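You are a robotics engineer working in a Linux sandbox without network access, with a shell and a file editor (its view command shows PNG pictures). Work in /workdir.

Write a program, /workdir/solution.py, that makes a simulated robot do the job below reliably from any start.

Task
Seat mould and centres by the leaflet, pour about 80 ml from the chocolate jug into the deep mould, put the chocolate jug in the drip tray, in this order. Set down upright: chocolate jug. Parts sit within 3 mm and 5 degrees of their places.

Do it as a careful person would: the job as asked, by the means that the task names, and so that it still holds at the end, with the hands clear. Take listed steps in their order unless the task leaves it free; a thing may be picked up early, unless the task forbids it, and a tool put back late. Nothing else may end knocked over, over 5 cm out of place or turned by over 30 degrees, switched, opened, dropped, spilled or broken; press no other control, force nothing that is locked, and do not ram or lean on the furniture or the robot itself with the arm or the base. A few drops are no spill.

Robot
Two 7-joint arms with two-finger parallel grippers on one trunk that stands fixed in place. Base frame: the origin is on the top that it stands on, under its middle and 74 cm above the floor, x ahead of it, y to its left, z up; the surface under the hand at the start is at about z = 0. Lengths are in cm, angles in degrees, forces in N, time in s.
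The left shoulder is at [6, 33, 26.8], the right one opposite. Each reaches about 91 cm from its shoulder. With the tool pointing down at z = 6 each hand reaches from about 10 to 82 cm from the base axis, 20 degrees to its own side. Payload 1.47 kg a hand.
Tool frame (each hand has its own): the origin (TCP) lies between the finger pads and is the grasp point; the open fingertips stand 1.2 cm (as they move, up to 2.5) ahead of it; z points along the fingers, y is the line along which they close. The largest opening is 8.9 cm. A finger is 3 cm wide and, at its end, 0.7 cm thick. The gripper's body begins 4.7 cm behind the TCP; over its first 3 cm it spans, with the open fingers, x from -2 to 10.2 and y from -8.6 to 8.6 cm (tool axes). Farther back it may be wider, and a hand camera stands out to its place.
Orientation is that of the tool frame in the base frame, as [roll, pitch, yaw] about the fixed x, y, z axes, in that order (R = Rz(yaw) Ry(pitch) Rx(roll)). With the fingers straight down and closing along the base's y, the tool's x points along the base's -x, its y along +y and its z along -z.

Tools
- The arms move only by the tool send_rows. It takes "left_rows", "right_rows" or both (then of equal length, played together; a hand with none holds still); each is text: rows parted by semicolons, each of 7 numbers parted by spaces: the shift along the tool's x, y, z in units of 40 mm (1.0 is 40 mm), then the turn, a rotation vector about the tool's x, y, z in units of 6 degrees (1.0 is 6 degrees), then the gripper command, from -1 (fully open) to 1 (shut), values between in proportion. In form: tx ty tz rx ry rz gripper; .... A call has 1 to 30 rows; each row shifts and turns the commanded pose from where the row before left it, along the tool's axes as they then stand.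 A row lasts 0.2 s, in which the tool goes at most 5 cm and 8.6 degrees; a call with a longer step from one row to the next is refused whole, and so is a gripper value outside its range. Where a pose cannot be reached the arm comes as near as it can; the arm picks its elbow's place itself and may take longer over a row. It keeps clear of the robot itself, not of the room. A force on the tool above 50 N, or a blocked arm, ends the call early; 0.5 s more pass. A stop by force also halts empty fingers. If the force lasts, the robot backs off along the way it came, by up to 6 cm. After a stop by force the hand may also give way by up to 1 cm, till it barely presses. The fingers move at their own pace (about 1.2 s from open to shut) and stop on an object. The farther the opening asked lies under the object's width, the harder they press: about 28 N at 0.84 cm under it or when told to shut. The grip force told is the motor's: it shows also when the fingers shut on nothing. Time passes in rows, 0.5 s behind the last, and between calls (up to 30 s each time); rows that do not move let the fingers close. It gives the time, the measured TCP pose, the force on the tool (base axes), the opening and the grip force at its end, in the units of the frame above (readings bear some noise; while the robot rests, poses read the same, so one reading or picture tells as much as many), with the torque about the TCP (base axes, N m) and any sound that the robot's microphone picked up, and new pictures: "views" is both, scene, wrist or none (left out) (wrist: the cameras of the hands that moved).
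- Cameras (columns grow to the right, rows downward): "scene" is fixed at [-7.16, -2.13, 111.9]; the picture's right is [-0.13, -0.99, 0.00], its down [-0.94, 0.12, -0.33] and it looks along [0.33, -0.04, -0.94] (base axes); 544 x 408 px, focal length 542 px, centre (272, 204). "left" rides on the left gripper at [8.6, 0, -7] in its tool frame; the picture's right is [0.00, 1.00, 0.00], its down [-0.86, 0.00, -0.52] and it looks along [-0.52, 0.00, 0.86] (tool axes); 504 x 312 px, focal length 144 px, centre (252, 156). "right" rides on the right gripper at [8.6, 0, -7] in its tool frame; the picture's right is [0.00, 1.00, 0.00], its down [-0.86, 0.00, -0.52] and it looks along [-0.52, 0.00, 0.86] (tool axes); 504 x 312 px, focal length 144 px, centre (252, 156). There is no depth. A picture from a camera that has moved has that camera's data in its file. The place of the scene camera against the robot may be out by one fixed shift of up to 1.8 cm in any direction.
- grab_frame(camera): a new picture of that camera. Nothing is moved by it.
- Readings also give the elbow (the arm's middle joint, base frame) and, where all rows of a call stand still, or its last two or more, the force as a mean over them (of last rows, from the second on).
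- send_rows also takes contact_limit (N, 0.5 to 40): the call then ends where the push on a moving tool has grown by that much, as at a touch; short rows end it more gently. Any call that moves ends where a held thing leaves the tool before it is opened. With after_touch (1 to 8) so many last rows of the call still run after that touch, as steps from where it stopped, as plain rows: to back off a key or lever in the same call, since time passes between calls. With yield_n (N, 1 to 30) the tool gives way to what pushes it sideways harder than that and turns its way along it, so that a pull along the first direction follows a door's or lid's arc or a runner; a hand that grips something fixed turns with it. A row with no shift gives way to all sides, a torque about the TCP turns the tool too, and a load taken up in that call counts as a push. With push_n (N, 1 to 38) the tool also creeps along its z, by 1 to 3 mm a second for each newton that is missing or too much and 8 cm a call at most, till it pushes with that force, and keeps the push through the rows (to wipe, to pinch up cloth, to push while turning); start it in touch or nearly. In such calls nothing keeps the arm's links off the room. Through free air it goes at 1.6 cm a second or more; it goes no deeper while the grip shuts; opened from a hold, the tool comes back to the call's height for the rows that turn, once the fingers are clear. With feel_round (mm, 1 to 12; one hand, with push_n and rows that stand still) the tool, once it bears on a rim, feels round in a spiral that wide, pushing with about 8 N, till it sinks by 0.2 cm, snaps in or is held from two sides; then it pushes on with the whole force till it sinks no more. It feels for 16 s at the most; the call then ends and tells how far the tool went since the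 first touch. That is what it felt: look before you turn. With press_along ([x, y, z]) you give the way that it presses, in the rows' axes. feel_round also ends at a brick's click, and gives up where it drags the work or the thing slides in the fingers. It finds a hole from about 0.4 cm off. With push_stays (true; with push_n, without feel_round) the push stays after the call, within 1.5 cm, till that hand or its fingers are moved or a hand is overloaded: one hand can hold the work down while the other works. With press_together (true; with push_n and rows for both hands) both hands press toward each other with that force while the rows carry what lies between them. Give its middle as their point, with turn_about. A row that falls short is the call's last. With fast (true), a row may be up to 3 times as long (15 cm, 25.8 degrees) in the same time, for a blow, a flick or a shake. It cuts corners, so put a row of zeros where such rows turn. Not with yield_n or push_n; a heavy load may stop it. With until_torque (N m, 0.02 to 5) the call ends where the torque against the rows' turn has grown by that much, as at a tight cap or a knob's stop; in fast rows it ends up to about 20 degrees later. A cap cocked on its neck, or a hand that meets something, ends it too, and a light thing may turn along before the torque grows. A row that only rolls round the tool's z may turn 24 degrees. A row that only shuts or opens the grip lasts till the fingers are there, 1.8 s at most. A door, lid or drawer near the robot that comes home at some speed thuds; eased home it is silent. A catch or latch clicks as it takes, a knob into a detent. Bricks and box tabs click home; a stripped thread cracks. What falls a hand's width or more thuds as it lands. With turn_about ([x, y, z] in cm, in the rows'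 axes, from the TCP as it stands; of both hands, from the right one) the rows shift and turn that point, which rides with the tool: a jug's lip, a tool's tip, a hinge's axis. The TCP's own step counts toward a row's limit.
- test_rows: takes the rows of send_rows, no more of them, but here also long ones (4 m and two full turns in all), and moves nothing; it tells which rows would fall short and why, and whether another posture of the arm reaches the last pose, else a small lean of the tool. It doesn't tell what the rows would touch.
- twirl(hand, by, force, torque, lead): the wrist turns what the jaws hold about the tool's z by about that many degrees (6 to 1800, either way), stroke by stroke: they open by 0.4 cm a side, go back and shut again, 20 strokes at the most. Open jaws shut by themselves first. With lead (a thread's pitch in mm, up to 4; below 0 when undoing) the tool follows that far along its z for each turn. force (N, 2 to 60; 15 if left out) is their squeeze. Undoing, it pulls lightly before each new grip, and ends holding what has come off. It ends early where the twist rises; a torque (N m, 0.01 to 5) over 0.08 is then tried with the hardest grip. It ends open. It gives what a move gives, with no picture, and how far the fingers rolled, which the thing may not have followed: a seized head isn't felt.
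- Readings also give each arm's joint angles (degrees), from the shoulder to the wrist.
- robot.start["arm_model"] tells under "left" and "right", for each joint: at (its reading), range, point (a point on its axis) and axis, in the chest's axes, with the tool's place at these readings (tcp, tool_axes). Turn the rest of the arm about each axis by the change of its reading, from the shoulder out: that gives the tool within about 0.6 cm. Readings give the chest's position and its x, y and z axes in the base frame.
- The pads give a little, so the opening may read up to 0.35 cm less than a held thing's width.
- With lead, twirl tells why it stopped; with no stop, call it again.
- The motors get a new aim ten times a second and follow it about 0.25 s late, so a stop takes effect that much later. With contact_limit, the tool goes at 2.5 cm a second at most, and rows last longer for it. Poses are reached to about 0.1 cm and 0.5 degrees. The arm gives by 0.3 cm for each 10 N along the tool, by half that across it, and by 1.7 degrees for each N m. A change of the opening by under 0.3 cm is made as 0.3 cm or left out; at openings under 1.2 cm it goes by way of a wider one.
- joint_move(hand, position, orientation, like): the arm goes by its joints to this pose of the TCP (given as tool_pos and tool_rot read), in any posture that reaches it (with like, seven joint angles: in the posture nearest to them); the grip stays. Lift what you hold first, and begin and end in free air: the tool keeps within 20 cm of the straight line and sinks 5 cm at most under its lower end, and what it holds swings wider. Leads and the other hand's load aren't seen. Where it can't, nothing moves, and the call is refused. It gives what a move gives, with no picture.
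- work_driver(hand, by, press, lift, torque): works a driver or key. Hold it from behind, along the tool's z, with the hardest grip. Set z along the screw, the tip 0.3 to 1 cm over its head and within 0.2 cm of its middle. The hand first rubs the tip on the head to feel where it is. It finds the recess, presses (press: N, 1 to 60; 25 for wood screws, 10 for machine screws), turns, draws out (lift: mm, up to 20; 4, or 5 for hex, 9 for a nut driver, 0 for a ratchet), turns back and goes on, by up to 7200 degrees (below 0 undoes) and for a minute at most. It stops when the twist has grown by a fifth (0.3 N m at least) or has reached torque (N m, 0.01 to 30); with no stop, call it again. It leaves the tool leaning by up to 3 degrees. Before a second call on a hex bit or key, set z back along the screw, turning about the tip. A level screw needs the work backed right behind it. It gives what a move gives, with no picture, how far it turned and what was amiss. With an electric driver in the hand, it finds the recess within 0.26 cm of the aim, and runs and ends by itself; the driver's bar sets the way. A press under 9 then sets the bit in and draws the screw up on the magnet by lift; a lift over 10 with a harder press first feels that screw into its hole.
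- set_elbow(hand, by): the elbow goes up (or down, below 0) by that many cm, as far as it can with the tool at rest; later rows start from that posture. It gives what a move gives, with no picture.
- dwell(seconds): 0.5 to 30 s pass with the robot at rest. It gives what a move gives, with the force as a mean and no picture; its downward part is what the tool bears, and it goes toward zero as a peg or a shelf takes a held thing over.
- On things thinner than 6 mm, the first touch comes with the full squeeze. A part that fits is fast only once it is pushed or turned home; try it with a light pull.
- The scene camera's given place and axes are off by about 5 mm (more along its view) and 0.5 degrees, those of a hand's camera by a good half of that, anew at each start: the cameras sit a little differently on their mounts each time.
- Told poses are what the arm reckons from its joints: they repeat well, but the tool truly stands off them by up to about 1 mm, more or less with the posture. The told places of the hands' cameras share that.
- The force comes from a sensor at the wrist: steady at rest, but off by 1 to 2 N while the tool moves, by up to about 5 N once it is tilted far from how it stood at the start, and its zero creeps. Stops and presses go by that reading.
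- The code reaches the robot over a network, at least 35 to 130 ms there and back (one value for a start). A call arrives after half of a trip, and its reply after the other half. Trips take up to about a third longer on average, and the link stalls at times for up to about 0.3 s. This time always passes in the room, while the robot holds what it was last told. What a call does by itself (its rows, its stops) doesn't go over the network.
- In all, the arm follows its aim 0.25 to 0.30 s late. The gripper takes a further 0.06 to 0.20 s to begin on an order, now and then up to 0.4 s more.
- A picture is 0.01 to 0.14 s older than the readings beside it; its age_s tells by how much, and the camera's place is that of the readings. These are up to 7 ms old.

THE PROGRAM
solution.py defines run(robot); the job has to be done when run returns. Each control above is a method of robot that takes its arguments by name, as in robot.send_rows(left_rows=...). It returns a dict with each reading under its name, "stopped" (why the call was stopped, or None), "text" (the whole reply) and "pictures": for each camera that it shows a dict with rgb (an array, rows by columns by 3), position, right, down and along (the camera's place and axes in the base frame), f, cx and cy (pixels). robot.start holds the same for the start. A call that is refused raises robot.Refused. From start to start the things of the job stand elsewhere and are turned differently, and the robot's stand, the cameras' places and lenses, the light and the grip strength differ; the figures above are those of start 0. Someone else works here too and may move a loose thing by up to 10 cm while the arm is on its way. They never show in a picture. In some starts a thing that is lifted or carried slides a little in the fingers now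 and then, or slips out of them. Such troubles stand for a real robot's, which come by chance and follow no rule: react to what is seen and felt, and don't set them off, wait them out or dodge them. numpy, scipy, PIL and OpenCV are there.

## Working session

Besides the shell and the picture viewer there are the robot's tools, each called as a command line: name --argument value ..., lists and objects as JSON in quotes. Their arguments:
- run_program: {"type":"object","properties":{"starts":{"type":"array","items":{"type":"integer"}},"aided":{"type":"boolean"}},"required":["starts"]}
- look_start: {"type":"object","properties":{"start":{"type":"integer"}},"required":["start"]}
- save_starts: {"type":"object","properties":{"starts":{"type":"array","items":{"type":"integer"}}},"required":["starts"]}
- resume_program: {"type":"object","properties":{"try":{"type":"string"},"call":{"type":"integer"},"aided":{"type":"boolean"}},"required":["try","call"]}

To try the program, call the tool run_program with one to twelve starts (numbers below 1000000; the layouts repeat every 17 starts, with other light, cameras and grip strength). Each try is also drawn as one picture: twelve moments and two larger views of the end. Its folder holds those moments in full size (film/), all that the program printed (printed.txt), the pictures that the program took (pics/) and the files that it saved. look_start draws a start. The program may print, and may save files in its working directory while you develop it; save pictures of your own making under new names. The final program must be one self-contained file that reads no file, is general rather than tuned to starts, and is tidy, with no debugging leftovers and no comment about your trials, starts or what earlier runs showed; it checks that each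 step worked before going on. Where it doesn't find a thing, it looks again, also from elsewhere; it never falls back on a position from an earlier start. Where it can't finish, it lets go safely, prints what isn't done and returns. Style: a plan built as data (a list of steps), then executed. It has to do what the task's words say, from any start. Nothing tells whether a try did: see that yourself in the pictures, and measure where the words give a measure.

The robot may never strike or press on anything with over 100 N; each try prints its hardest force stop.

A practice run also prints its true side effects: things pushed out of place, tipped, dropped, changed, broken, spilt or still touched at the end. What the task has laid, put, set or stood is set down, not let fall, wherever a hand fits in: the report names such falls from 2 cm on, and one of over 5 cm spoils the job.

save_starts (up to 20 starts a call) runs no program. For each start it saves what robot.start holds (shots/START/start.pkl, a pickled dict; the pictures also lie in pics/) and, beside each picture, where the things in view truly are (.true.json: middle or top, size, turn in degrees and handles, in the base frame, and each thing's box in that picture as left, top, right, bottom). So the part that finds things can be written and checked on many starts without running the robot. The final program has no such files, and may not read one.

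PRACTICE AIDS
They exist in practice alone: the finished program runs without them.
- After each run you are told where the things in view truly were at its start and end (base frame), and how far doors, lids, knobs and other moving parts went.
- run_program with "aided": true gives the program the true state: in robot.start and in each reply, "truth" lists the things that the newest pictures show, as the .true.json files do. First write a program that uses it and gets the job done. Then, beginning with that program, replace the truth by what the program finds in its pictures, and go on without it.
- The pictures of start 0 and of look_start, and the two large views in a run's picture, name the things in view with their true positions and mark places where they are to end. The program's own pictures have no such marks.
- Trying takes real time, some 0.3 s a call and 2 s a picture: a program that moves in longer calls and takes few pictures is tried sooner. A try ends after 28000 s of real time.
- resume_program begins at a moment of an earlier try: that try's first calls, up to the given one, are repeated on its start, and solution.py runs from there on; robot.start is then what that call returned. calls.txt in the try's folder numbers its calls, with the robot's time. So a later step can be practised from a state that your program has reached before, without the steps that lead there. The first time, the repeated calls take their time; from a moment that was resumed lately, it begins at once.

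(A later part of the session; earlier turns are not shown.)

```bash
cd /workdir && wc -l src/*.py && cat build.sh && ls runs | tail -20
```

```text
    27 src/00_head.py
   236 src/10_geometry.py
   126 src/20_things.py
    95 src/30_views.py
   224 src/32_finding.py
   212 src/34_fitting.py
   516 src/40_arms.py
   272 src/50_bench.py
   103 src/55_handling.py
    74 src/60_mould.py
   195 src/62_centres.py
   232 src/64_jug.py
    61 src/90_plan.py
  2373 total
#!/bin/bash
cd /workdir
python3 - "$@" <<'P'
import sys,glob
parts=[open(f).read().strip('\n') for f in sorted(glob.glob('src/*.py'))]
open('sol.py','w').write('\n\n\n'.join(parts)+'\n')
parts+=[open(f).read().strip('\n') for f in sys.argv[1:]]
open('solution.py','w').write('\n\n\n'.join(parts)+'\n')
P
python3 -m py_compile solution.py
036_start219
036_start220
037_start205
038_start307
038_start309
038_start310
038_start311
038_start312
038_start314
038_start317
038_start318
038_start319
039_start307
039_start310
039_start314
039_start317
039_start318
039_start320
039_start321
039_start322
```

```bash
cd /workdir && cat src/00_head.py src/10_geometry.py src/20_things.py src/30_views.py
```

```text
"""Makes a batch of chocolates with a two-armed robot.

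The mould and the centres are seated as the leaflet shows, chocolate is poured
over them, and the jug is stood in the drip tray. Everything is found with the
hand cameras. Lengths are in cm, angles in degrees, forces in N, volumes in ml.
"""

import itertools
from collections import Counter
from contextlib import suppress
from copy import copy
from dataclasses import dataclass, replace
from functools import cached_property

import cv2
import numpy as np
from scipy.ndimage import map_coordinates
from scipy.optimize import brentq, least_squares
from scipy.spatial.transform import Rotation


class Setback(Exception):
    """An attempt did not work out."""


class Blocked(Setback):
    """An arm cannot make a move."""
# ---------------------------------------------------------------- geometry

X, Y, Z = np.eye(3)


def turn(axis, angle):
    """Rotation matrices about unit axes; both arguments may be batches."""
    axis = np.asarray(axis, float)
    angle = np.radians(np.asarray(angle, float))[..., None, None]
    cross = np.cross(np.eye(3), axis[..., None, :])
    return np.eye(3) + np.sin(angle) * cross + (1 - np.cos(angle)) * (cross @ cross)


def spin(vector):
    """The rotation matrix of a rotation vector."""
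    return Rotation.from_rotvec(vector, degrees=True).as_matrix()


def length(v):
    return np.linalg.norm(v, axis=-1)


def unit(v):
    return np.asarray(v, float) / np.maximum(length(v), 1e-9)[..., None]


def dot(a, b):
    return (a * b).sum(-1)


def wrap(angle, period=360.0):
    return (angle + period / 2) % period - period / 2


def toward(heading):
    """The level unit vector (or vectors) of a heading."""
    angle = np.radians(heading)
    return np.stack([np.cos(angle), np.sin(angle), 0 * angle], -1)


def bearing(v):
    return float(np.degrees(np.arctan2(v[1], v[0])))


def at_height(point, z):
    return np.array([point[0], point[1], z], float)


def apart(a, b):
    """The level distance between two points."""
    return float(np.hypot(a[0] - b[0], a[1] - b[1]))


def angle_about(axis, a, b):
    """The turn about an axis that brings a nearest to b."""
    return np.degrees(np.arctan2(dot(axis, np.cross(a, b)), dot(a, b) - dot(axis, a) * dot(axis, b)))


def turns_giving(axis, a, b, value):
    """Both turns of a about an axis after which a . b equals value; nan where there is none."""
    fixed = dot(axis, a) * dot(axis, b)
    size = np.hypot(dot(axis, np.cross(a, b)), dot(a, b) - fixed)
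    with np.errstate(invalid="ignore", divide="ignore"):
        spread = np.degrees(np.arccos((value - fixed) / size))
    middle = angle_about(axis, a, b)
    return np.stack([middle + spread, middle - spread])


@dataclass(frozen=True, eq=False)
class Frame:
    """A rigid placement: an origin and axes (the columns of rot)."""

    pos: np.ndarray
    rot: np.ndarray

    @staticmethod
    def level(pos, yaw):
        return Frame(np.asarray(pos, float), turn(Z, yaw))

    @property
    def yaw(self):
        return bearing(self.rot[:, 0])

    @property
    def tilt(self):
        return float(np.degrees(np.arccos(np.clip(self.rot[2, 2], -1, 1))))

    def out(self, points):
        return np.asarray(points, float) @ self.rot.T + self.pos

    def into(self, points):
        return (np.asarray(points, float) - self.pos) @ self.rot

    def __matmul__(self, other):
        return Frame(self.out(other.pos), self.rot @ other.rot)

    def inverse(self):
        return Frame(-self.pos @ self.rot, self.rot.T)

    def nudged(self, change):
        """Shifted by change[:3] and turned by change[3:], both in its own axes."""
        return self @ Frame(change[:3], spin(change[3:]))


ORIGIN = Frame.level(np.zeros(3), 0)


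@dataclass(frozen=True, eq=False)
class Pose:
    """A tool pose whose fingers close along a level line.

    The camera's side faces `heading`. At pitch 0 the fingers point down; a
    positive pitch swings them toward the heading, with the camera on top.
    """

    pos: np.ndarray
    heading: float
    pitch: float = 0.0

    @staticmethod
    def of(frame):
        heading = bearing(frame.rot[:, 1]) + 90
        along = frame.rot[:, 2]
        return Pose(frame.pos, heading, float(np.degrees(np.arctan2(along @ toward(heading), -along[2]))))

    @cached_property
    def frame(self):
        return Frame(self.pos, turn(Z, self.heading) @ np.diag([1.0, -1.0, -1.0]) @ turn(Y, self.pitch))

    def moved(self, shift):
        return replace(self, pos=self.pos + shift)

    def raised(self, by):
        return self.moved(by * Z)

    def backed(self, by):
        return self.moved(-by * self.frame.rot[:, 2])


def pose_with(point, place, heading, pitch=0.0):
    """The pose that has a point given in tool axes at a place."""
    place = np.asarray(place, float)
    return Pose(place - Pose(np.zeros(3), heading, pitch).frame.out(point), heading, pitch)


class Kinematics:
    """One arm's joints, from the robot's own model of them."""

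    def __init__(self, start, hand):
        model = start["arm_model"][hand]
        chest, origin = np.array(start["chest axes"]), np.array(start["chest position"])
        self.zero = np.array(model["at"])
        self.low, self.high = np.array(model["range"]).T
        self.point = np.array(model["point"]) @ chest + origin
        self.axis = unit(np.array(model["axis"]) @ chest)
        self.tcp = np.array(model["tcp"]) @ chest + origin
        self.rot = Rotation.from_matrix((np.array(model["tool_axes"]) @ chest).T).as_matrix()
        self.shoulder = self.point[0]
        self.side = np.sign(self.shoulder[1])

    def chain(self, q):
        """For a batch of postures: the joints' and the TCP's places, and how each link is turned."""
        rots, places = [np.tile(np.eye(3), (len(q), 1, 1))], [np.tile(self.shoulder, (len(q), 1))]
        for j, link in enumerate(np.diff([*self.point, self.tcp], axis=0)):
            rots.append(rots[-1] @ turn(self.axis[j], q[:, j] - self.zero[j]))
            places.append(places[-1] + rots[-1] @ link)
        return np.stack(places, 1), np.stack(rots[1:], 1)

    def tools(self, q):
        places, rots = self.chain(q)
        return [Frame(place, rot @ self.rot) for place, rot in zip(places[:, 7], rots[:, 6])]

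    def links(self, q):
        """Centres of spheres of LINK_RADIUS that cover the arm; its elbow and wrist stand out on the outer side."""
        places, rots = self.chain(q)
        top, elbow, wrist = places[:, 2], places[:, 3], places[:, 4]
        elbow_out, wrist_out = (self.side * rots[:, j] @ self.axis[j] for j in (3, 5))
        fore = rots[:, 4] @ (self.axis[4] * np.sign(self.axis[4] @ (self.point[4] - self.point[3])))
        return np.stack([top, elbow, elbow + 8 * elbow_out, wrist - 26 * fore + 7 * elbow_out, wrist - 18 * fore,
                         wrist - 9 * fore + 4.5 * wrist_out, wrist + 5.5 * wrist_out, wrist], 1)

    def track(self, q, frames):
        """The postures that the arm goes through in rows: it moves its joints as little as it can."""
        postures = []
        for frame in frames:
            for _ in range(2):
                places, rots = (part[0] for part in self.chain(q[None]))
                axes = np.einsum("jab,jb->ja", rots, self.axis)
                rates = np.hstack([np.radians(np.cross(axes, places[7] - places[:7])), axes]).T
                miss = Rotation.from_matrix(frame.rot @ (rots[6] @ self.rot).T).as_rotvec(degrees=True)
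                q = q + np.linalg.lstsq(rates, np.r_[frame.pos - places[7], miss], rcond=1e-3)[0]
            postures.append(q)
        return np.array(postures)

    def postures(self, tool):
        """Postures that give a tool frame, sampled more finely near the easiest and where the upper arm is upright."""
        coarse = self.solve(tool, np.arange(self.low[6], self.high[6], 3.0))
        if not len(coarse):
            return coarse
        middles = coarse[[self.strain(coarse).argmin(), abs(coarse[:, 1]).argmin()], 6]
        return np.concatenate([coarse, self.solve(tool, np.add.outer(middles, np.arange(-3, 3, 0.2)).ravel())])

    def solve(self, tool, last_joint):
        """All postures within the joints' ranges that give a tool frame, for some angles of the last joint."""
        a, elbow, wrist = self.axis, self.point[3], self.point[5]
        d7 = last_joint - self.zero[6]
        whole = tool.rot @ self.rot.T
        six = whole @ turn(a[6], -d7)
        reach = tool.pos + whole @ (self.point[6] - self.tcp) + six @ (wrist - self.point[6]) - self.shoulder
        fore, upper = wrist - elbow, elbow - self.shoulder
        d4 = turns_giving(a[3], fore, upper, (dot(reach, reach) - fore @ fore - upper @ upper) / 2)
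        d4 = np.where(abs(wrap(d4[0] + self.zero[3] - 100)) < abs(wrap(d4[1] + self.zero[3] - 100)), *d4)
        bend = turn(a[3], d4)
        line, aim = unit(upper + bend @ fore), unit(reach)
        normal = unit(np.cross(line, aim))
        swing = turn(normal, angle_about(normal, line, aim))
        three = turn(aim, turns_giving(aim, swing @ bend @ a[4], six @ a[5], a[4] @ a[5])) @ swing
        rest = np.swapaxes(three @ bend, -1, -2) @ six
        d5 = angle_about(a[4], a[5], rest @ a[5])
        d6 = angle_about(a[5], a[4], turn(a[4], -d5) @ rest @ a[4])
        d2 = turns_giving(a[1], a[2], a[0], dot(three @ a[2], a[0]))
        d1 = angle_about(a[0], turn(a[1], d2) @ a[2], three @ a[2])
        d3 = angle_about(a[2], a[1], turn(a[1], -d2) @ turn(a[0], -d1) @ three @ a[1])
        q = np.stack(np.broadcast_arrays(d1, d2, d3, d4, d5, d6, d7), -1).reshape(-1, 7) + self.zero
        middle = (self.low + self.high) / 2
        q = wrap(q - middle) + middle
        return q[self.slack(q).min(1, initial=np.inf) > 5]

    def slack(self, q):
        return np.minimum(q - self.low, self.high - q)

    def strain(self, q):
        """How far postures are from an easy one: elbow up, no joint near its end, arm neither stretched nor folded."""
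        return ((q[..., 2] / 70) ** 2 + (q[..., 4] / 90) ** 2 + (q[..., 6] / 150) ** 4
                + 2 * np.exp(-self.slack(q) / 10).sum(-1)
                + np.exp((35 - q[..., 3]) / 10) + np.exp((q[..., 3] - 170) / 4))
# ---------------------------------------------------------------- the things and the hand


@dataclass(frozen=True)
class Prism:
    """A rounded rectangle about (x, y), drawn out from low to high; a cylinder if the corners take up the sides."""

    long: float
    wide: float
    low: float
    high: float
    corner: float = 0.0
    x: float = 0.0
    y: float = 0.0

    @property
    def core(self):
        return np.array([self.long, self.wide]) / 2 - self.corner

    def distance(self, points):
        """Signed distance from the surface, negative inside."""
        over = abs(points[..., :2] - (self.x, self.y)) - self.core
        side = length(np.maximum(over, 0)) + np.minimum(over.max(-1), 0) - self.corner
        cap = np.maximum(self.low - points[..., 2], points[..., 2] - self.high)
        return np.hypot(np.maximum(side, 0), np.maximum(cap, 0)) + np.minimum(np.maximum(side, cap), 0)

    def outline(self, step):
        """Points round the rectangle at z = 0, anticlockwise, and their outward normals."""
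        corners = np.array([[1, -1], [1, 1], [-1, 1], [-1, -1], [1, -1]]) * self.core
        points, headings = [], []
        for side, (a, b) in enumerate(zip(corners, corners[1:])):
            straight, bent = round(length(b - a) / step), round(self.corner * np.pi / 2 / step)
            points += [a + (b - a) * (i + 0.5) / straight for i in range(straight)] + [b] * bent
            headings += [90.0 * side] * straight + [90 * (side + (i + 0.5) / bent) for i in range(bent)]
        normals = toward(np.array(headings))
        return np.pad(np.array(points) + (self.x, self.y), ((0, 0), (0, 1))) + self.corner * normals, normals

    def skin(self, step):
        """Points on the lower and upper edge."""
        points = self.outline(step)[0]
        return np.concatenate([points + self.low * Z, points + self.high * Z])


def cylinder(radius, low, high):
    return Prism(2 * radius, 2 * radius, low, high, radius)


@dataclass(eq=False)
class Thing:
    name: str
    frame: Frame
    parts: tuple

    @cached_property
    def radius(self):
        return max(length(np.array([abs(p.x) + p.long / 2, abs(p.y) + p.wide / 2, max(-p.low, p.high)]))
                   for p in self.parts)

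    def distance(self, points):
        local = self.frame.into(points)
        return np.min([part.distance(local) for part in self.parts], 0)


TABLE = "table"
CENTRE = cylinder(1.05, -1.0, 1.0)
BOARD = Prism(22.0, 17.0, 0.0, 0.8, 0.3)
TRAY = Prism(12.0, 10.0, 0.0, 1.35, 2.0)
TRAY_FLOOR = 0.4
CARRIER = Prism(25.0, 17.0, 0.0, 0.55)
CARRIER_BARS = Prism(21.4, 14.0, 0.0, 1.4)
MOULD = Prism(19.8, 12.0, 0.0, 1.9)
MOULD_SQUASH = 0.86  # its width in a firm grip, as a share
MOULD_TABS = Prism(23.8, 3.5, 1.6, 1.9, 1.0)
MOULD_REST = Prism(19.4, 12.0, 0.0, 2.0)
CAVITY = Prism(3.8, 2.8, 0.35, 1.5)
CAVITIES = {(row, column): replace(CAVITY, x=4.6 * (column - 1.5), y=3.6 * (1 - row))
            for row in range(3) for column in range(4)}
JUG = cylinder(2.85, 0.0, 8.5)
JUG_BORE, JUG_FLOOR, SPOUT_LENGTH = 2.78, 0.1, 0.84
JUG_SPOUT = Prism(2.0, 2.0, 7.0, 8.5, 1.0, x=2.7)
JUG_HANDLE = Prism(3.6, 0.8, 2.4, 7.8, x=-4.6)
SHEET = Prism(42.0, 29.7, -0.1, 0.0, y=14.85)
SHEET_LEAN = Frame(np.zeros(3), turn(X, 61))
DRAWING_SCALE = 0.555  # of the leaflet's view from above
STEP_ICONS = ((-3.9, 19.4), (6.1, 19.6), (-24.1, 6.3))  # from the middle of that view
SHEET_STAND = Prism(42.0, 29.7, -14.0, 0.0, y=14.85)
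WALL = Prism(60.0, 400.0, 0.0, 200.0, x=30.0)
TRUNK = (cylinder(5.2, 0, 8), Prism(17.4, 6.2, 7.8, 10.6, 0.5, x=-1.5), Prism(20.0, 5.0, 10, 110, 2.0, x=-8.0))
ARM_BASE = (cylinder(6.6, 0, 2), cylinder(5.2, 0, 32))

MOULD_WALLS = (replace(MOULD, high=CAVITY.high),
               *(replace(MOULD, wide=0.4, y=side * 5.8) for side in (1, -1)),
               *(replace(MOULD_TABS, long=2.4, x=side * 10.7) for side in (1, -1)),
               *(replace(MOULD, long=0.4, x=side * 9.7) for side in (1, -1)))
PARTS = {"board": (BOARD,), "tray": (TRAY,), "carrier": (CARRIER, CARRIER_BARS), "mould": MOULD_WALLS,
         "jug": (JUG, JUG_SPOUT, JUG_HANDLE), "leaflet": (SHEET_STAND,)}

LINK_RADIUS = 5.0
FULL_OPENING = 8.89
FINGER_WIDTH = 3.0
CAMERA_PLACE = np.array([8.6, 0.0, -7.0])
SIGHT_LINE = turn(Y, -10) @ Z


def fingertip(opening):
    """How far the fingertips stand ahead of the TCP."""
    return float(np.interp(opening, [0.0, 2.0, 3.2, 4.4, 5.7, FULL_OPENING], [2.53, 2.54, 2.49, 2.38, 2.18, 1.25]))


def grid(xs, ys, zs, *rest):
    return np.array([(*point, *rest) for point in itertools.product(xs, ys, zs)], float)


def hand_spheres(opening):
    """Spheres (x, y, z, radius) in tool axes that cover the hand; those of the bulky parts include a margin."""
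    tip, inner = fingertip(opening), opening / 2
    across = np.linspace(-FINGER_WIDTH / 2, FINGER_WIDTH / 2, 5)
    finger = np.concatenate([grid(across, [inner, inner + 0.7], [tip, tip - 0.9], 0.0),
                             grid(across[::2], [inner + 0.1, inner + 1.2], [tip - 2.0, tip - 3.4], 0.1),
                             grid([-0.8, 0.8], [inner + 1.5], [tip - 5.0], 1.3),
                             grid([-0.6, 0.6], [inner / 2 + 4.0], [-4.6], 1.6)])
    return np.concatenate([finger, finger * [1, -1, 1, 1],
                           grid([0], np.linspace(-6.6, 6.6, 7), [-7.0], 2.7),
                           [(8.6, 0, -7.2, 2.9), (7.0, 0, -10.0, 2.0), (5.5, 0, -13.0, 2.0)],
                           grid([0], [-2.5, 2.5], [-10.5], 4.0),
                           grid([0], [0], [-15.0, -19.0, -24.0], LINK_RADIUS)])
# ---------------------------------------------------------------- pictures


class Camera:
    """What has been learnt of a hand camera: its mounting error and how it shows the table's colour."""

    def __init__(self):
        self.error = np.zeros(6)
        self.table = None


HAND_BODY = grid([-2.0, 2.1], [-7.0, 7.0], [-4.6, -8.0])


def hand_hulls(opening):
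    """Convex pieces, in tool axes, that hide the scene from the hand's own camera."""
    tip, inner = fingertip(opening), opening / 2
    blade = grid([-1.5, 1.5], [inner, inner + 0.7], [tip, tip - 4.0])
    back = grid([-1.5, 1.5], [inner + 0.3, inner + 1.35], [tip - 1.9, tip - 5.5])
    link = np.concatenate([grid([-1.5, 1.8], [inner + 0.7, inner + 2.3], [tip - 4.0]),
                           grid([-1.5, 1.8], [min(inner + 0.7, 1.5 + inner / 2), 7.0 + inner / 2], [-6.0])])
    return [piece * (1, side, 1) for piece in (blade, back, link) for side in (1, -1)] + [HAND_BODY]


def strength(colours):
    return np.log(colours.max(-1) / colours.min(-1))


class View:
    """A picture from a hand camera, with its colours told relative to the table's."""

    def __init__(self, picture, camera, tool, opening):
        axes = np.array([picture["right"], picture["down"], picture["along"]]).T
        self.told = Frame(np.array(picture["position"]), Rotation.from_matrix(axes).as_matrix())
        self.focal, self.middle = picture["f"], np.array([picture["cx"], picture["cy"]]) - 0.5
        self.camera, self.tool, self.opening = camera, tool, opening
        self.rgb, self.images = picture["rgb"], {}

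    def table_colour(self):
        """The commonest strong colour on the plane in front of the robot."""
        pixels = self.project(grid(range(14, 56), range(-44, 45), [0.0]))
        colours = self.sample(self.rgb, pixels[self.shows(pixels)]) + 4
        strengths = strength(colours)
        return np.median(colours[abs(strengths - np.percentile(strengths, 75, method="nearest")) < 0.15], 0)

    @property
    def frame(self):
        return self.told.nudged(self.camera.error)

    @property
    def colours(self):
        return ((self.rgb + 4.0) / self.camera.table).astype(np.float32)

    def filtered(self, cue):
        if cue not in self.images:
            self.images[cue] = cue(self.colours)
        return self.images[cue]

    def project(self, points, error=None):
        local = (self.frame if error is None else self.told.nudged(error)).into(points)
        return local[..., :2] / np.maximum(local[..., 2:], 0.05) * self.focal + self.middle

    def cover(self, hulls, margin=2):
        """A mask of the pixels that some convex pieces take up."""
        mask = np.zeros(self.rgb.shape[:2], np.uint8)
        for hull in hulls:
            cv2.fillConvexPoly(mask, cv2.convexHull(self.project(hull).round().astype(np.int32)), 1)
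        return cv2.dilate(mask, np.ones((2 * margin + 1,) * 2, np.uint8)) > 0

    @cached_property
    def unhidden(self):
        return ~self.cover([self.tool.out(hull) for hull in hand_hulls(self.opening)])

    def past_fingers(self):
        """The view for a thing between the fingers, which they cannot hide."""
        view = copy(self)
        view.unhidden = ~self.cover([self.tool.out(HAND_BODY)])
        return view

    def without(self, thing):
        """The view with a large convex thing blanked out."""
        view, points = copy(self), thing.frame.out(thing.parts[0].skin(1.0))
        points = points[self.frame.into(points)[:, 2] > 1]
        view.unhidden = self.unhidden & ~self.cover([points] if len(points) else [])
        return view

    @staticmethod
    def sample(image, pixels):
        spots = [pixels[..., 1], pixels[..., 0]]
        if image.ndim == 2:
            return map_coordinates(image, spots, float, 1)
        return np.stack([map_coordinates(image[..., k], spots, float, 1) for k in range(image.shape[2])], -1)

    def shows(self, pixels):
        return self.sample(self.unhidden.view(np.uint8), pixels) > 0.99
```

```bash
cd /workdir && cat src/32_finding.py src/34_fitting.py
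```

```text
# ---------------------------------------------------------------- finding things

WHITE_HUE = np.array([-0.46, -0.70])


def ramp(value, zero, one):
    return np.clip((value - zero) / (one - zero), 0, 1)


def paleness(colours):
    """0 for the table's hue and 1 for white, whatever the shade."""
    logs = np.log(np.maximum(colours, 0.02))
    return (logs[..., :2] - logs[..., 1:]) @ WHITE_HUE / (WHITE_HUE @ WHITE_HUE)


def tint(colours):
    """0 for the table, for white and for any blend of the two; above that toward green, below toward pink."""
    return 1 - colours @ (0.735, 0.0, 0.265) / colours[..., 1]


def not_table(colours):
    return ramp(paleness(colours), 0.25, 0.55)


def pale(colours):
    return ramp(paleness(colours), 0.4, 0.7) * ramp(colours[..., 1], 0.45, 0.75)


def dark(colours):
    return np.maximum(ramp(paleness(colours), 0.12, 0.3) * ramp(colours[..., 1], 0.8, 0.55),
                      ramp(colours[..., 1], 0.4, 0.25))


def pink(colours):
    colours = smoothed(colours)
    return ramp(tint(colours), -0.07, -0.14) * ramp(paleness(colours), 0.3, 0.5) * ramp(colours[..., 0], 0.25, 0.4)


def green(colours):
    colours = smoothed(colours)
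    return ramp(tint(colours), 0.14, 0.22) * ramp(colours[..., 1], 0.25, 0.4)


def tan(colours):
    colours = smoothed(colours)
    return (np.interp(tint(colours), [0.015, 0.05, 0.14, 0.2], [0, 1, 1, 0]) * ramp(colours[..., 1], 0.35, 0.55)
            * np.interp(paleness(colours), [0.1, 0.25, 0.65, 0.85], [0, 1, 1, 0]))


def smoothed(image):
    return cv2.GaussianBlur(image, (0, 0), 0.7)


LOOKS = {"marzipan": green, "marshmallow": pink, "biscuit": tan}


class Chart:
    """A plan view of a rectangle of the table, or of another plane, made from pictures."""

    def __init__(self, views, low=(-12, -72), high=(108, 72), step=0.5, plane=ORIGIN):
        self.views, self.step, self.plane = views, step, plane
        self.points = np.stack(np.meshgrid(*(np.arange(a, b, step) for a, b in zip(low, high)), [0.0],
                                           indexing="ij"), -1)[:, :, 0]

    @staticmethod
    def around(views, point, reach, step):
        return Chart(views, point[:2] - reach, point[:2] + reach, step)

    def layer(self, looks, height):
        """How well the plane at a height has some looks: the median over the views, nan where none shows it."""
        layers = []
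        for view in self.views:
            pixels = view.project(self.plane.out(self.points + height * Z)).astype(np.float32)
            image = np.where(view.unhidden, view.filtered(looks), np.nan).astype(np.float32)
            layers.append(cv2.remap(image, pixels, None, cv2.INTER_LINEAR, borderValue=np.nan))
        ordered = np.sort(layers, 0)
        count = np.isfinite(ordered).sum(0)[None]
        return sum(np.take_along_axis(ordered, i, 0)[0] for i in (np.maximum(count - 1, 0) // 2, count // 2)) / 2

    def table(self):
        """The table, as far as the chart goes."""
        plain = cv2.erode((self.layer(not_table, 0.0) < 0.3).astype(np.uint8), np.ones((5, 5), np.uint8))
        patches = cv2.findContours(plain, cv2.RETR_EXTERNAL, cv2.CHAIN_APPROX_SIMPLE)[0]
        largest = max(map(cv2.contourArea, patches))
        columns, rows = np.concatenate([p for p in patches if cv2.contourArea(p) > largest / 4])[:, 0].T
        middle, size, yaw = cv2.minAreaRect(self.points[rows, columns, :2].astype(np.float32))
        return Thing("table", Frame.level([*middle, 0], yaw), (Prism(*np.add(size, 4 * self.step), -1.0, 0.0),))

    def walls(self, table):
        """A wall behind each edge of the table beyond which no floor shows."""
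        layer, top = self.layer(pale, 0.0), table.parts[0]
        for side, half in enumerate([top.long / 2, top.wide / 2] * 2):
            wall = Thing("wall", table.frame @ Frame.level((half + 1.2) * toward(90 * side), 90 * side), (WALL,))
            out, along, _ = np.moveaxis(wall.frame.into(self.points), -1, 0)
            strip = layer[(out > 1) & (out < 10) & (abs(along) < 35) & np.isfinite(layer)]
            if len(strip) > 200 and strip.mean() > 0.85 and toward(wall.frame.yaw)[0] > -0.5:
                yield wall

    def match(self, layer, stencil, reach, yaws, allowed=True):
        """The level frame at which a stencil (weights over points in its own axes) fits a layer best, and how well."""
        span = np.arange(-round(reach / self.step), round(reach / self.step) + 1) * self.step
        points = grid(span, span, [0.0]).reshape(len(span), len(span), 3)
        filled = np.nan_to_num(layer, nan=0.4).astype(np.float32)
        best = -np.inf, None
        for yaw in yaws:
            scores = cv2.filter2D(filled, -1, stencil(points @ turn(Z, yaw)), borderType=cv2.BORDER_REPLICATE)
            scores = np.where(allowed, scores, -np.inf)
            spot = np.unravel_index(scores.argmax(), scores.shape)
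            if scores[spot] > best[0]:
                best = scores[spot], Frame.level(self.points[spot], yaw)
        return best[1], best[0]

    def centres(self, allowed=True, height=2.0):
        """The kind and the place of every blob that could be a centre, the clearest of each kind first."""
        free = np.broadcast_to(allowed, self.points.shape[:2])
        for kind, looks in LOOKS.items():
            layer = np.nan_to_num(self.layer(looks, height)).astype(np.float32)
            peaks = cv2.GaussianBlur(layer, (0, 0), 0.7 / self.step)
            while (peaks * free).max() > 0.35:
                place = self.points.reshape(-1, 3)[(peaks * free).argmax()]
                reach = length(self.points - place)
                if layer[(reach > 2.0) & (reach < 3.0)].mean() < 0.35:
                    yield kind, np.average(self.points, (0, 1), layer * (reach < 1.7)) + height * Z
                free = free & (reach > 2.1 + 0.8 * (layer > 0.3))


def share(mask):
    return mask / max(mask.sum(), 1)


def flat_distance(parts, points):
    return np.min([replace(part, low=-99.0, high=99.0).distance(points) for part in parts], 0)


def patch_stencil(*parts, rim=1.5):
    """Counts a shape, above all its edge, for and the ring round it against."""
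    def stencil(points):
        gap = flat_distance(parts, points)
        inside = (share(gap < -0.2) + share((gap < -0.2) & (gap > -rim))) / 2
        return inside - share((gap > 0.3) & (gap < rim + 0.3))
    return stencil


def leaflet_stencil(points):
    """The foot of the sheet: something behind a line as long as it, bare table before it and at both ends."""
    u, v = abs(points[..., 0]) - SHEET.long / 2, points[..., 1]
    behind = (v > 0.2) & (v < 3.0)
    ends = share(behind & (u > 1.0) & (u < 4.0))
    return share(behind & (u < 0)) - 0.6 * share((u < 0) & (v < -0.2) & (v > -2.0)) - 0.4 * ends


@dataclass(frozen=True)
class Sign:
    """How a thing shows from above."""

    looks: object
    height: float
    stencil: object
    reach: float
    yaws: range
    least: float = 0.55


SIGNS = {
    "leaflet": Sign(not_table, 0.0, leaflet_stencil, 26, range(0, 360, 2), 0.7),
    "carrier": Sign(pale, 0.5, patch_stencil(CARRIER), 18, range(0, 180, 3)),
    "board": Sign(pale, 0.8, patch_stencil(BOARD), 17, range(0, 180, 3)),
    "tray": Sign(pale, 1.0, patch_stencil(TRAY), 11, range(0, 180, 4)),
    "mould": Sign(dark, 3.0, patch_stencil(MOULD, MOULD_TABS), 15, range(0, 180, 3), 0.45),
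    "jug": Sign(dark, 7.8, patch_stencil(JUG, JUG_HANDLE, rim=1.0), 8, range(0, 360, 8), 0.3),
}


def spot(name, chart, allowed=True):
    """The level frame at which a chart shows a thing, or None."""
    sign = SIGNS[name]
    frame, score = chart.match(chart.layer(sign.looks, sign.height), sign.stencil, sign.reach, sign.yaws, allowed)
    return frame if score > sign.least else None


def brightness(colours):
    return np.log(colours[..., 0] + colours[..., 1] + 0.1)


def redness(colours):
    return np.log((colours[..., 0] + 0.02) / (colours[..., 1] + 0.02))


def yellowness(colours):
    return np.log((colours[..., 1] + 0.02) / (colours[..., 2] + 0.02))


PRINTED_HUES = {"marshmallow": -13, "biscuit": 59, "marzipan": 110}  # bearings of (redness, yellowness) from the paper's


def read_leaflet(views, sheet):
    """The cavities with the kind of centre for each, in the order of the leaflet's steps."""
    chart = Chart(views, (-SHEET.long / 2 - 3, 0), (SHEET.long / 2 + 3, SHEET.wide), 0.12, sheet)
    marks = [replace(cylinder(0.4, 0, 0), x=cavity.x * DRAWING_SCALE, y=cavity.y * DRAWING_SCALE)
             for cavity in CAVITIES.values()]

    def dots(points):
        gap = flat_distance(marks, points)
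        return share(gap < 0) - share((gap > 0.4) & (gap < 0.7))

    drawing, contrast = chart.match(chart.layer(brightness, 0.0), dots, 6.5, range(-6, 7, 2))
    if contrast < 0.3:
        raise Setback("the leaflet's drawing does not show")
    colours = np.stack([chart.layer(cue, 0.0) for cue in (redness, yellowness)], -1)
    colours = np.nan_to_num(colours - np.nanmedian(colours, (0, 1))).astype(np.float32)

    def kind_at(place, size, leeway):
        near = length(drawing.into(chart.points) - (*place, 0)) < leeway
        colour = max(cv2.GaussianBlur(colours, (0, 0), size / 3 / chart.step)[near], key=length, default=np.zeros(2))
        for kind, hue in PRINTED_HUES.items():
            if length(colour) > 0.15 and abs(wrap(bearing(colour) - hue)) < 24:
                return kind
        raise Setback("the leaflet cannot be read from here")

    pattern = {cavity: kind_at((mark.x, mark.y), 0.7, 0.15) for cavity, mark in zip(CAVITIES, marks)}
    order = [kind_at(place, 1.6, 1.2) for place in STEP_ICONS]
    if set(order) != set(pattern.values()):
        raise Setback("the leaflet's steps do not match its drawing")
    return sorted(pattern.items(), key=lambda item: order.index(item[1]))
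# ---------------------------------------------------------------- measuring things

# Ways in which a fit may change a frame: shifts along and turns about its own axes.
FREE = np.eye(6)
LEVEL, SHIFTS, ROUND, ROLLING = FREE[[0, 1, 5]], FREE[:3], FREE[:5], FREE[1:4]
CAMERA_DOUBT = np.array([0.3, 0.3, 0.4, 0.35, 0.35, 0.35])
POSE_DOUBT = 0.04
LEAST_SUPPORT = {"carrier": 0.7, "board": 0.6, "tray": 0.55, "mould": 0.5, "jug": 0.45}


def rim(prism, height, step=0.4):
    """Points round a prism at a height and the edge's direction there, with the outside on its right."""
    points, normals = prism.outline(step)
    return points + height * Z, np.cross(Z, normals)


def silhouette(prism, eye, step=0.4, creases=False):
    """The outer edges of a prism as seen from an eye; with creases also the rest of the face that is turned to it."""
    points, normals = prism.outline(step)
    facing, along = dot(eye - points, normals) > 0, np.cross(Z, normals)
    edges = []
    for height, way, open_face in ((prism.high, 1, eye[2] > prism.high), (prism.low, -1, eye[2] < prism.low)):
        shown = (facing != open_face) | (creases and open_face)
        edges.append((points[shown] + height * Z, along[shown] * (way if open_face else -way)))
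    if not prism.core.any() and facing.any():
        heights = np.arange(prism.low + step / 2, prism.high, step)[:, None] * Z
        spread = np.degrees(np.arccos(prism.corner / apart(eye, (0, 0))))
        edges += [(prism.corner * toward(bearing(eye) + way * spread) + heights, np.tile(way * Z, (len(heights), 1)))
                  for way in (1, -1)]
    return joined(edges)


def joined(edges):
    return tuple(np.concatenate(part) for part in zip(*edges))


def in_sight(points, eye, screens):
    """Which points are not behind one of some things."""
    rays = points[:, None] + unit(eye - points)[:, None] * np.arange(0.4, 12, 0.4)[:, None]
    return np.all([np.ones(len(points), bool)] + [thing.distance(rays).min(1) > 0.1 for thing in screens], 0)


@dataclass(frozen=True)
class Shape:
    """What is fitted: edges(eye) in a thing's own axes, across which cue(colours) falls by at least `contrast`."""

    edges: object
    cue: object
    contrast: float


class Trace:
    """The edge points of a shape and where, within some pixels of the expected place, one view shows them."""

    def __init__(self, view, shape, frame, reach, screens=()):
        points, directions = shape.edges(frame.into(view.frame.pos))
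        pixels = view.project(frame.out(points))
        along = unit(view.project(frame.out(points + 0.05 * directions)) - pixels)
        normals = along @ [[0, 1], [-1, 0]]
        shown = view.shows(pixels + 2 * normals) & view.shows(pixels - 2 * normals)
        shown &= in_sight(frame.out(points), view.frame.pos, screens)
        self.view, self.points, self.normals = view, points[shown], normals[shown]
        offsets = np.arange(-reach - 1.5, reach + 1.6, 0.5)
        lines = pixels[shown, None] + offsets[:, None] * self.normals[:, None]
        image = view.filtered(shape.cue)
        profile = np.mean([view.sample(image, lines + side * along[shown, None]) for side in (-1, 0, 1)], 0)
        fall = profile[:, :-4] - profile[:, 4:]
        fall = (fall if fall.ndim == 2 else length(fall)) * view.shows(lines[:, 2:-2])
        peak = (fall * np.exp(-(offsets[2:-2] / reach) ** 2 / 2))[:, 1:-1].argmax(1) + 1
        before, top, after = (fall[np.arange(len(peak)), peak + i] for i in (-1, 0, 1))
        between = np.clip((after - before) / np.maximum(4 * top - 2 * before - 2 * after, 1e-6), -1, 1)
        self.found = pixels[shown] + (offsets[peak + 2] + between / 2)[:, None] * self.normals
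        self.weights = ramp(top, shape.contrast / 2, shape.contrast)

    def misses(self, frame, error=None):
        return dot(self.view.project(frame.out(self.points), error) - self.found, self.normals)


@dataclass(frozen=True)
class Fit:
    """A measured frame, the share of the edges in sight that bear it out, and how many those are."""

    frame: Frame
    support: float
    count: int

    @staticmethod
    def of(frame, traces):
        hits = np.concatenate([trace.weights * ramp(abs(trace.misses(frame)), 1.4, 0.7) for trace in traces])
        return Fit(frame, hits.sum() / max(len(hits), 1), len(hits))


def best_of(fits):
    return max(fits, key=lambda found: found.support)


def softened(misses, scale):
    """Residuals whose squares grow ever more slowly beyond a scale, so that stray edges count little."""
    return np.sign(misses) * scale * np.sqrt(np.log1p((misses / scale) ** 2))


def sliding(frame):
    """The ways of a level shift."""
    return np.pad(frame.rot[:2], ((0, 0), (0, 3)))


def fit(shape, frame, views, ways, reaches, screens=()):
    """Changes a frame in some ways until a shape's edges lie on the pictures', sought within ever fewer pixels."""
    for reach in reaches:
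        traces = [Trace(view, shape, frame, reach, screens) for view in views]

        def residuals(change):
            moved = frame.nudged(change @ ways)
            return np.concatenate([*(trace.weights * softened(trace.misses(moved), reach / 4) for trace in traces),
                                   change @ ways * (1, 1, 1, 0.03, 0.03, 0.03)])

        frame = frame.nudged(least_squares(residuals, np.zeros(len(ways)), method="lm", xtol=1e-3).x @ ways)
    return Fit.of(frame, traces)


def calibrate(shape, frame, views):
    """Finds a camera's mounting error from views of one level thing; each may be off as the arm's pose may be."""
    camera = views[0].camera
    for reach in (8, 4, 2):
        traces = [Trace(view, shape, frame, reach) for view in views]

        def residuals(values):
            moved, error, slips = frame.nudged(values[:3] @ LEVEL), values[3:9], values[9:].reshape(-1, 6)
            misses = [trace.weights * softened(trace.misses(moved, error + slip * POSE_DOUBT), reach / 4) / 0.5
                      for trace, slip in zip(traces, slips)]
            return np.concatenate([*misses, error / CAMERA_DOUBT, slips.ravel()])

        values = least_squares(residuals, np.r_[0, 0, 0, camera.error, np.zeros(6 * len(views))], method="lm").x
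        frame, camera.error = frame.nudged(values[:3] @ LEVEL), values[3:9]
    return Fit.of(frame, traces)


def greyness(colours):
    return colours[..., 2] - colours[..., 0]


def darkness(colours):
    return -brightness(colours)


def shade_and_hue(colours):
    red, green, blue = np.moveaxis(np.log(colours + (0.1, 0.15, 0.25)), -1, 0)
    return np.stack([0.8 * green, 2 * (red - green), blue - green], -1)


def blueness(colours):
    return np.log(colours[..., 2] + 0.2)


def lack_of_brown(colours):
    """Blind to white glints."""
    return colours[..., 2] * np.exp(WHITE_HUE.sum()) - colours[..., 0]


def jug_rim(eye):
    """Both edges of the jug's bright rim, which runs out into the spout and looks wider from afar."""
    def ring(way, angles):
        radius = 2.83 + way * 0.0085 * length(eye - JUG.high * Z) + SPOUT_LENGTH * np.exp(-(angles / 21) ** 2)
        return toward(angles) * radius[:, None] + JUG.high * Z

    around = np.arange(-178.0, 180, 4)
    return joined((ring(way, angles), way * unit(ring(way, angles + 1) - ring(way, angles - 1)))
                  for way, angles in ((1, around), (-1, around[abs(around) > 40])))


def cavity_rims(squash=1.0):
    points, directions = joined(rim(cavity, cavity.high, 0.7) for cavity in CAVITIES.values())
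    return points * (1, squash, 1), directions


def flat_shape(edges, cue, contrast):
    return Shape(lambda eye: edges, cue, contrast)


SHAPES = {
    "carrier": flat_shape(rim(CARRIER, CARRIER.high, 0.8), greyness, 0.3),
    "mould": flat_shape(cavity_rims(), darkness, 0.2),
    "held mould": flat_shape(cavity_rims(MOULD_SQUASH), darkness, 0.2),
    "jug": Shape(jug_rim, blueness, 0.3),
    "board": flat_shape(rim(BOARD, BOARD.high, 0.8), greyness, 0.3),
    "tray": flat_shape(rim(TRAY, TRAY.high, 0.5), greyness, 0.3),
    "centre": Shape(lambda eye: silhouette(cylinder(1.02, -0.95, 0.95), eye, 0.25, True), shade_and_hue, 0.25),
    "standing centre": Shape(lambda eye: silhouette(cylinder(1.02, -0.75, 1.0), eye, 0.25, True), shade_and_hue, 0.25),
}


def slid_jug(view, jug):
    """The fit of a jug in the hand that is about at a frame, or has slid down from there."""
    found = fit(SHAPES["jug"], jug, [view], SHIFTS, (5, 3, 2))
    if found.support > 0.7:
        return found
    return best_of(fit(SHAPES["jug"], jug.nudged(-slide * FREE[2]), [view], SHIFTS, (7, 4, 3, 2))
                   for slide in np.arange(0, 4.1, 0.5))


def chocolate_level(view, jug):
    """How high the chocolate stands in the jug, from the edge of its surface; None if that does not show."""
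    eye, outward = jug.into(view.frame.pos), toward(np.arange(0, 360, 4))
    levels = np.arange(0, JUG.high - 1.5, 0.04)[:, None, None]
    edges = JUG_BORE * outward + levels * Z
    pixels = view.project(jug.out(edges))
    at_mouth = edges + (JUG.high - levels) / (eye[2] - levels) * (eye - edges)
    shown = (length(at_mouth[..., :2]) < JUG_BORE - 0.3) & view.shows(pixels)
    across = 1.2 * unit(view.project(jug.out(edges + 0.05 * outward)) - pixels)
    inside, outside = (view.sample(view.filtered(lack_of_brown), pixels + side * across) for side in (-1, 1))
    scores = (np.clip((inside - outside) / 0.12, -1, 1) * shown).sum(1) / np.maximum(shown.sum(1), 25)
    return levels.flat[scores.argmax()] if scores.max() > 0.25 else None
```

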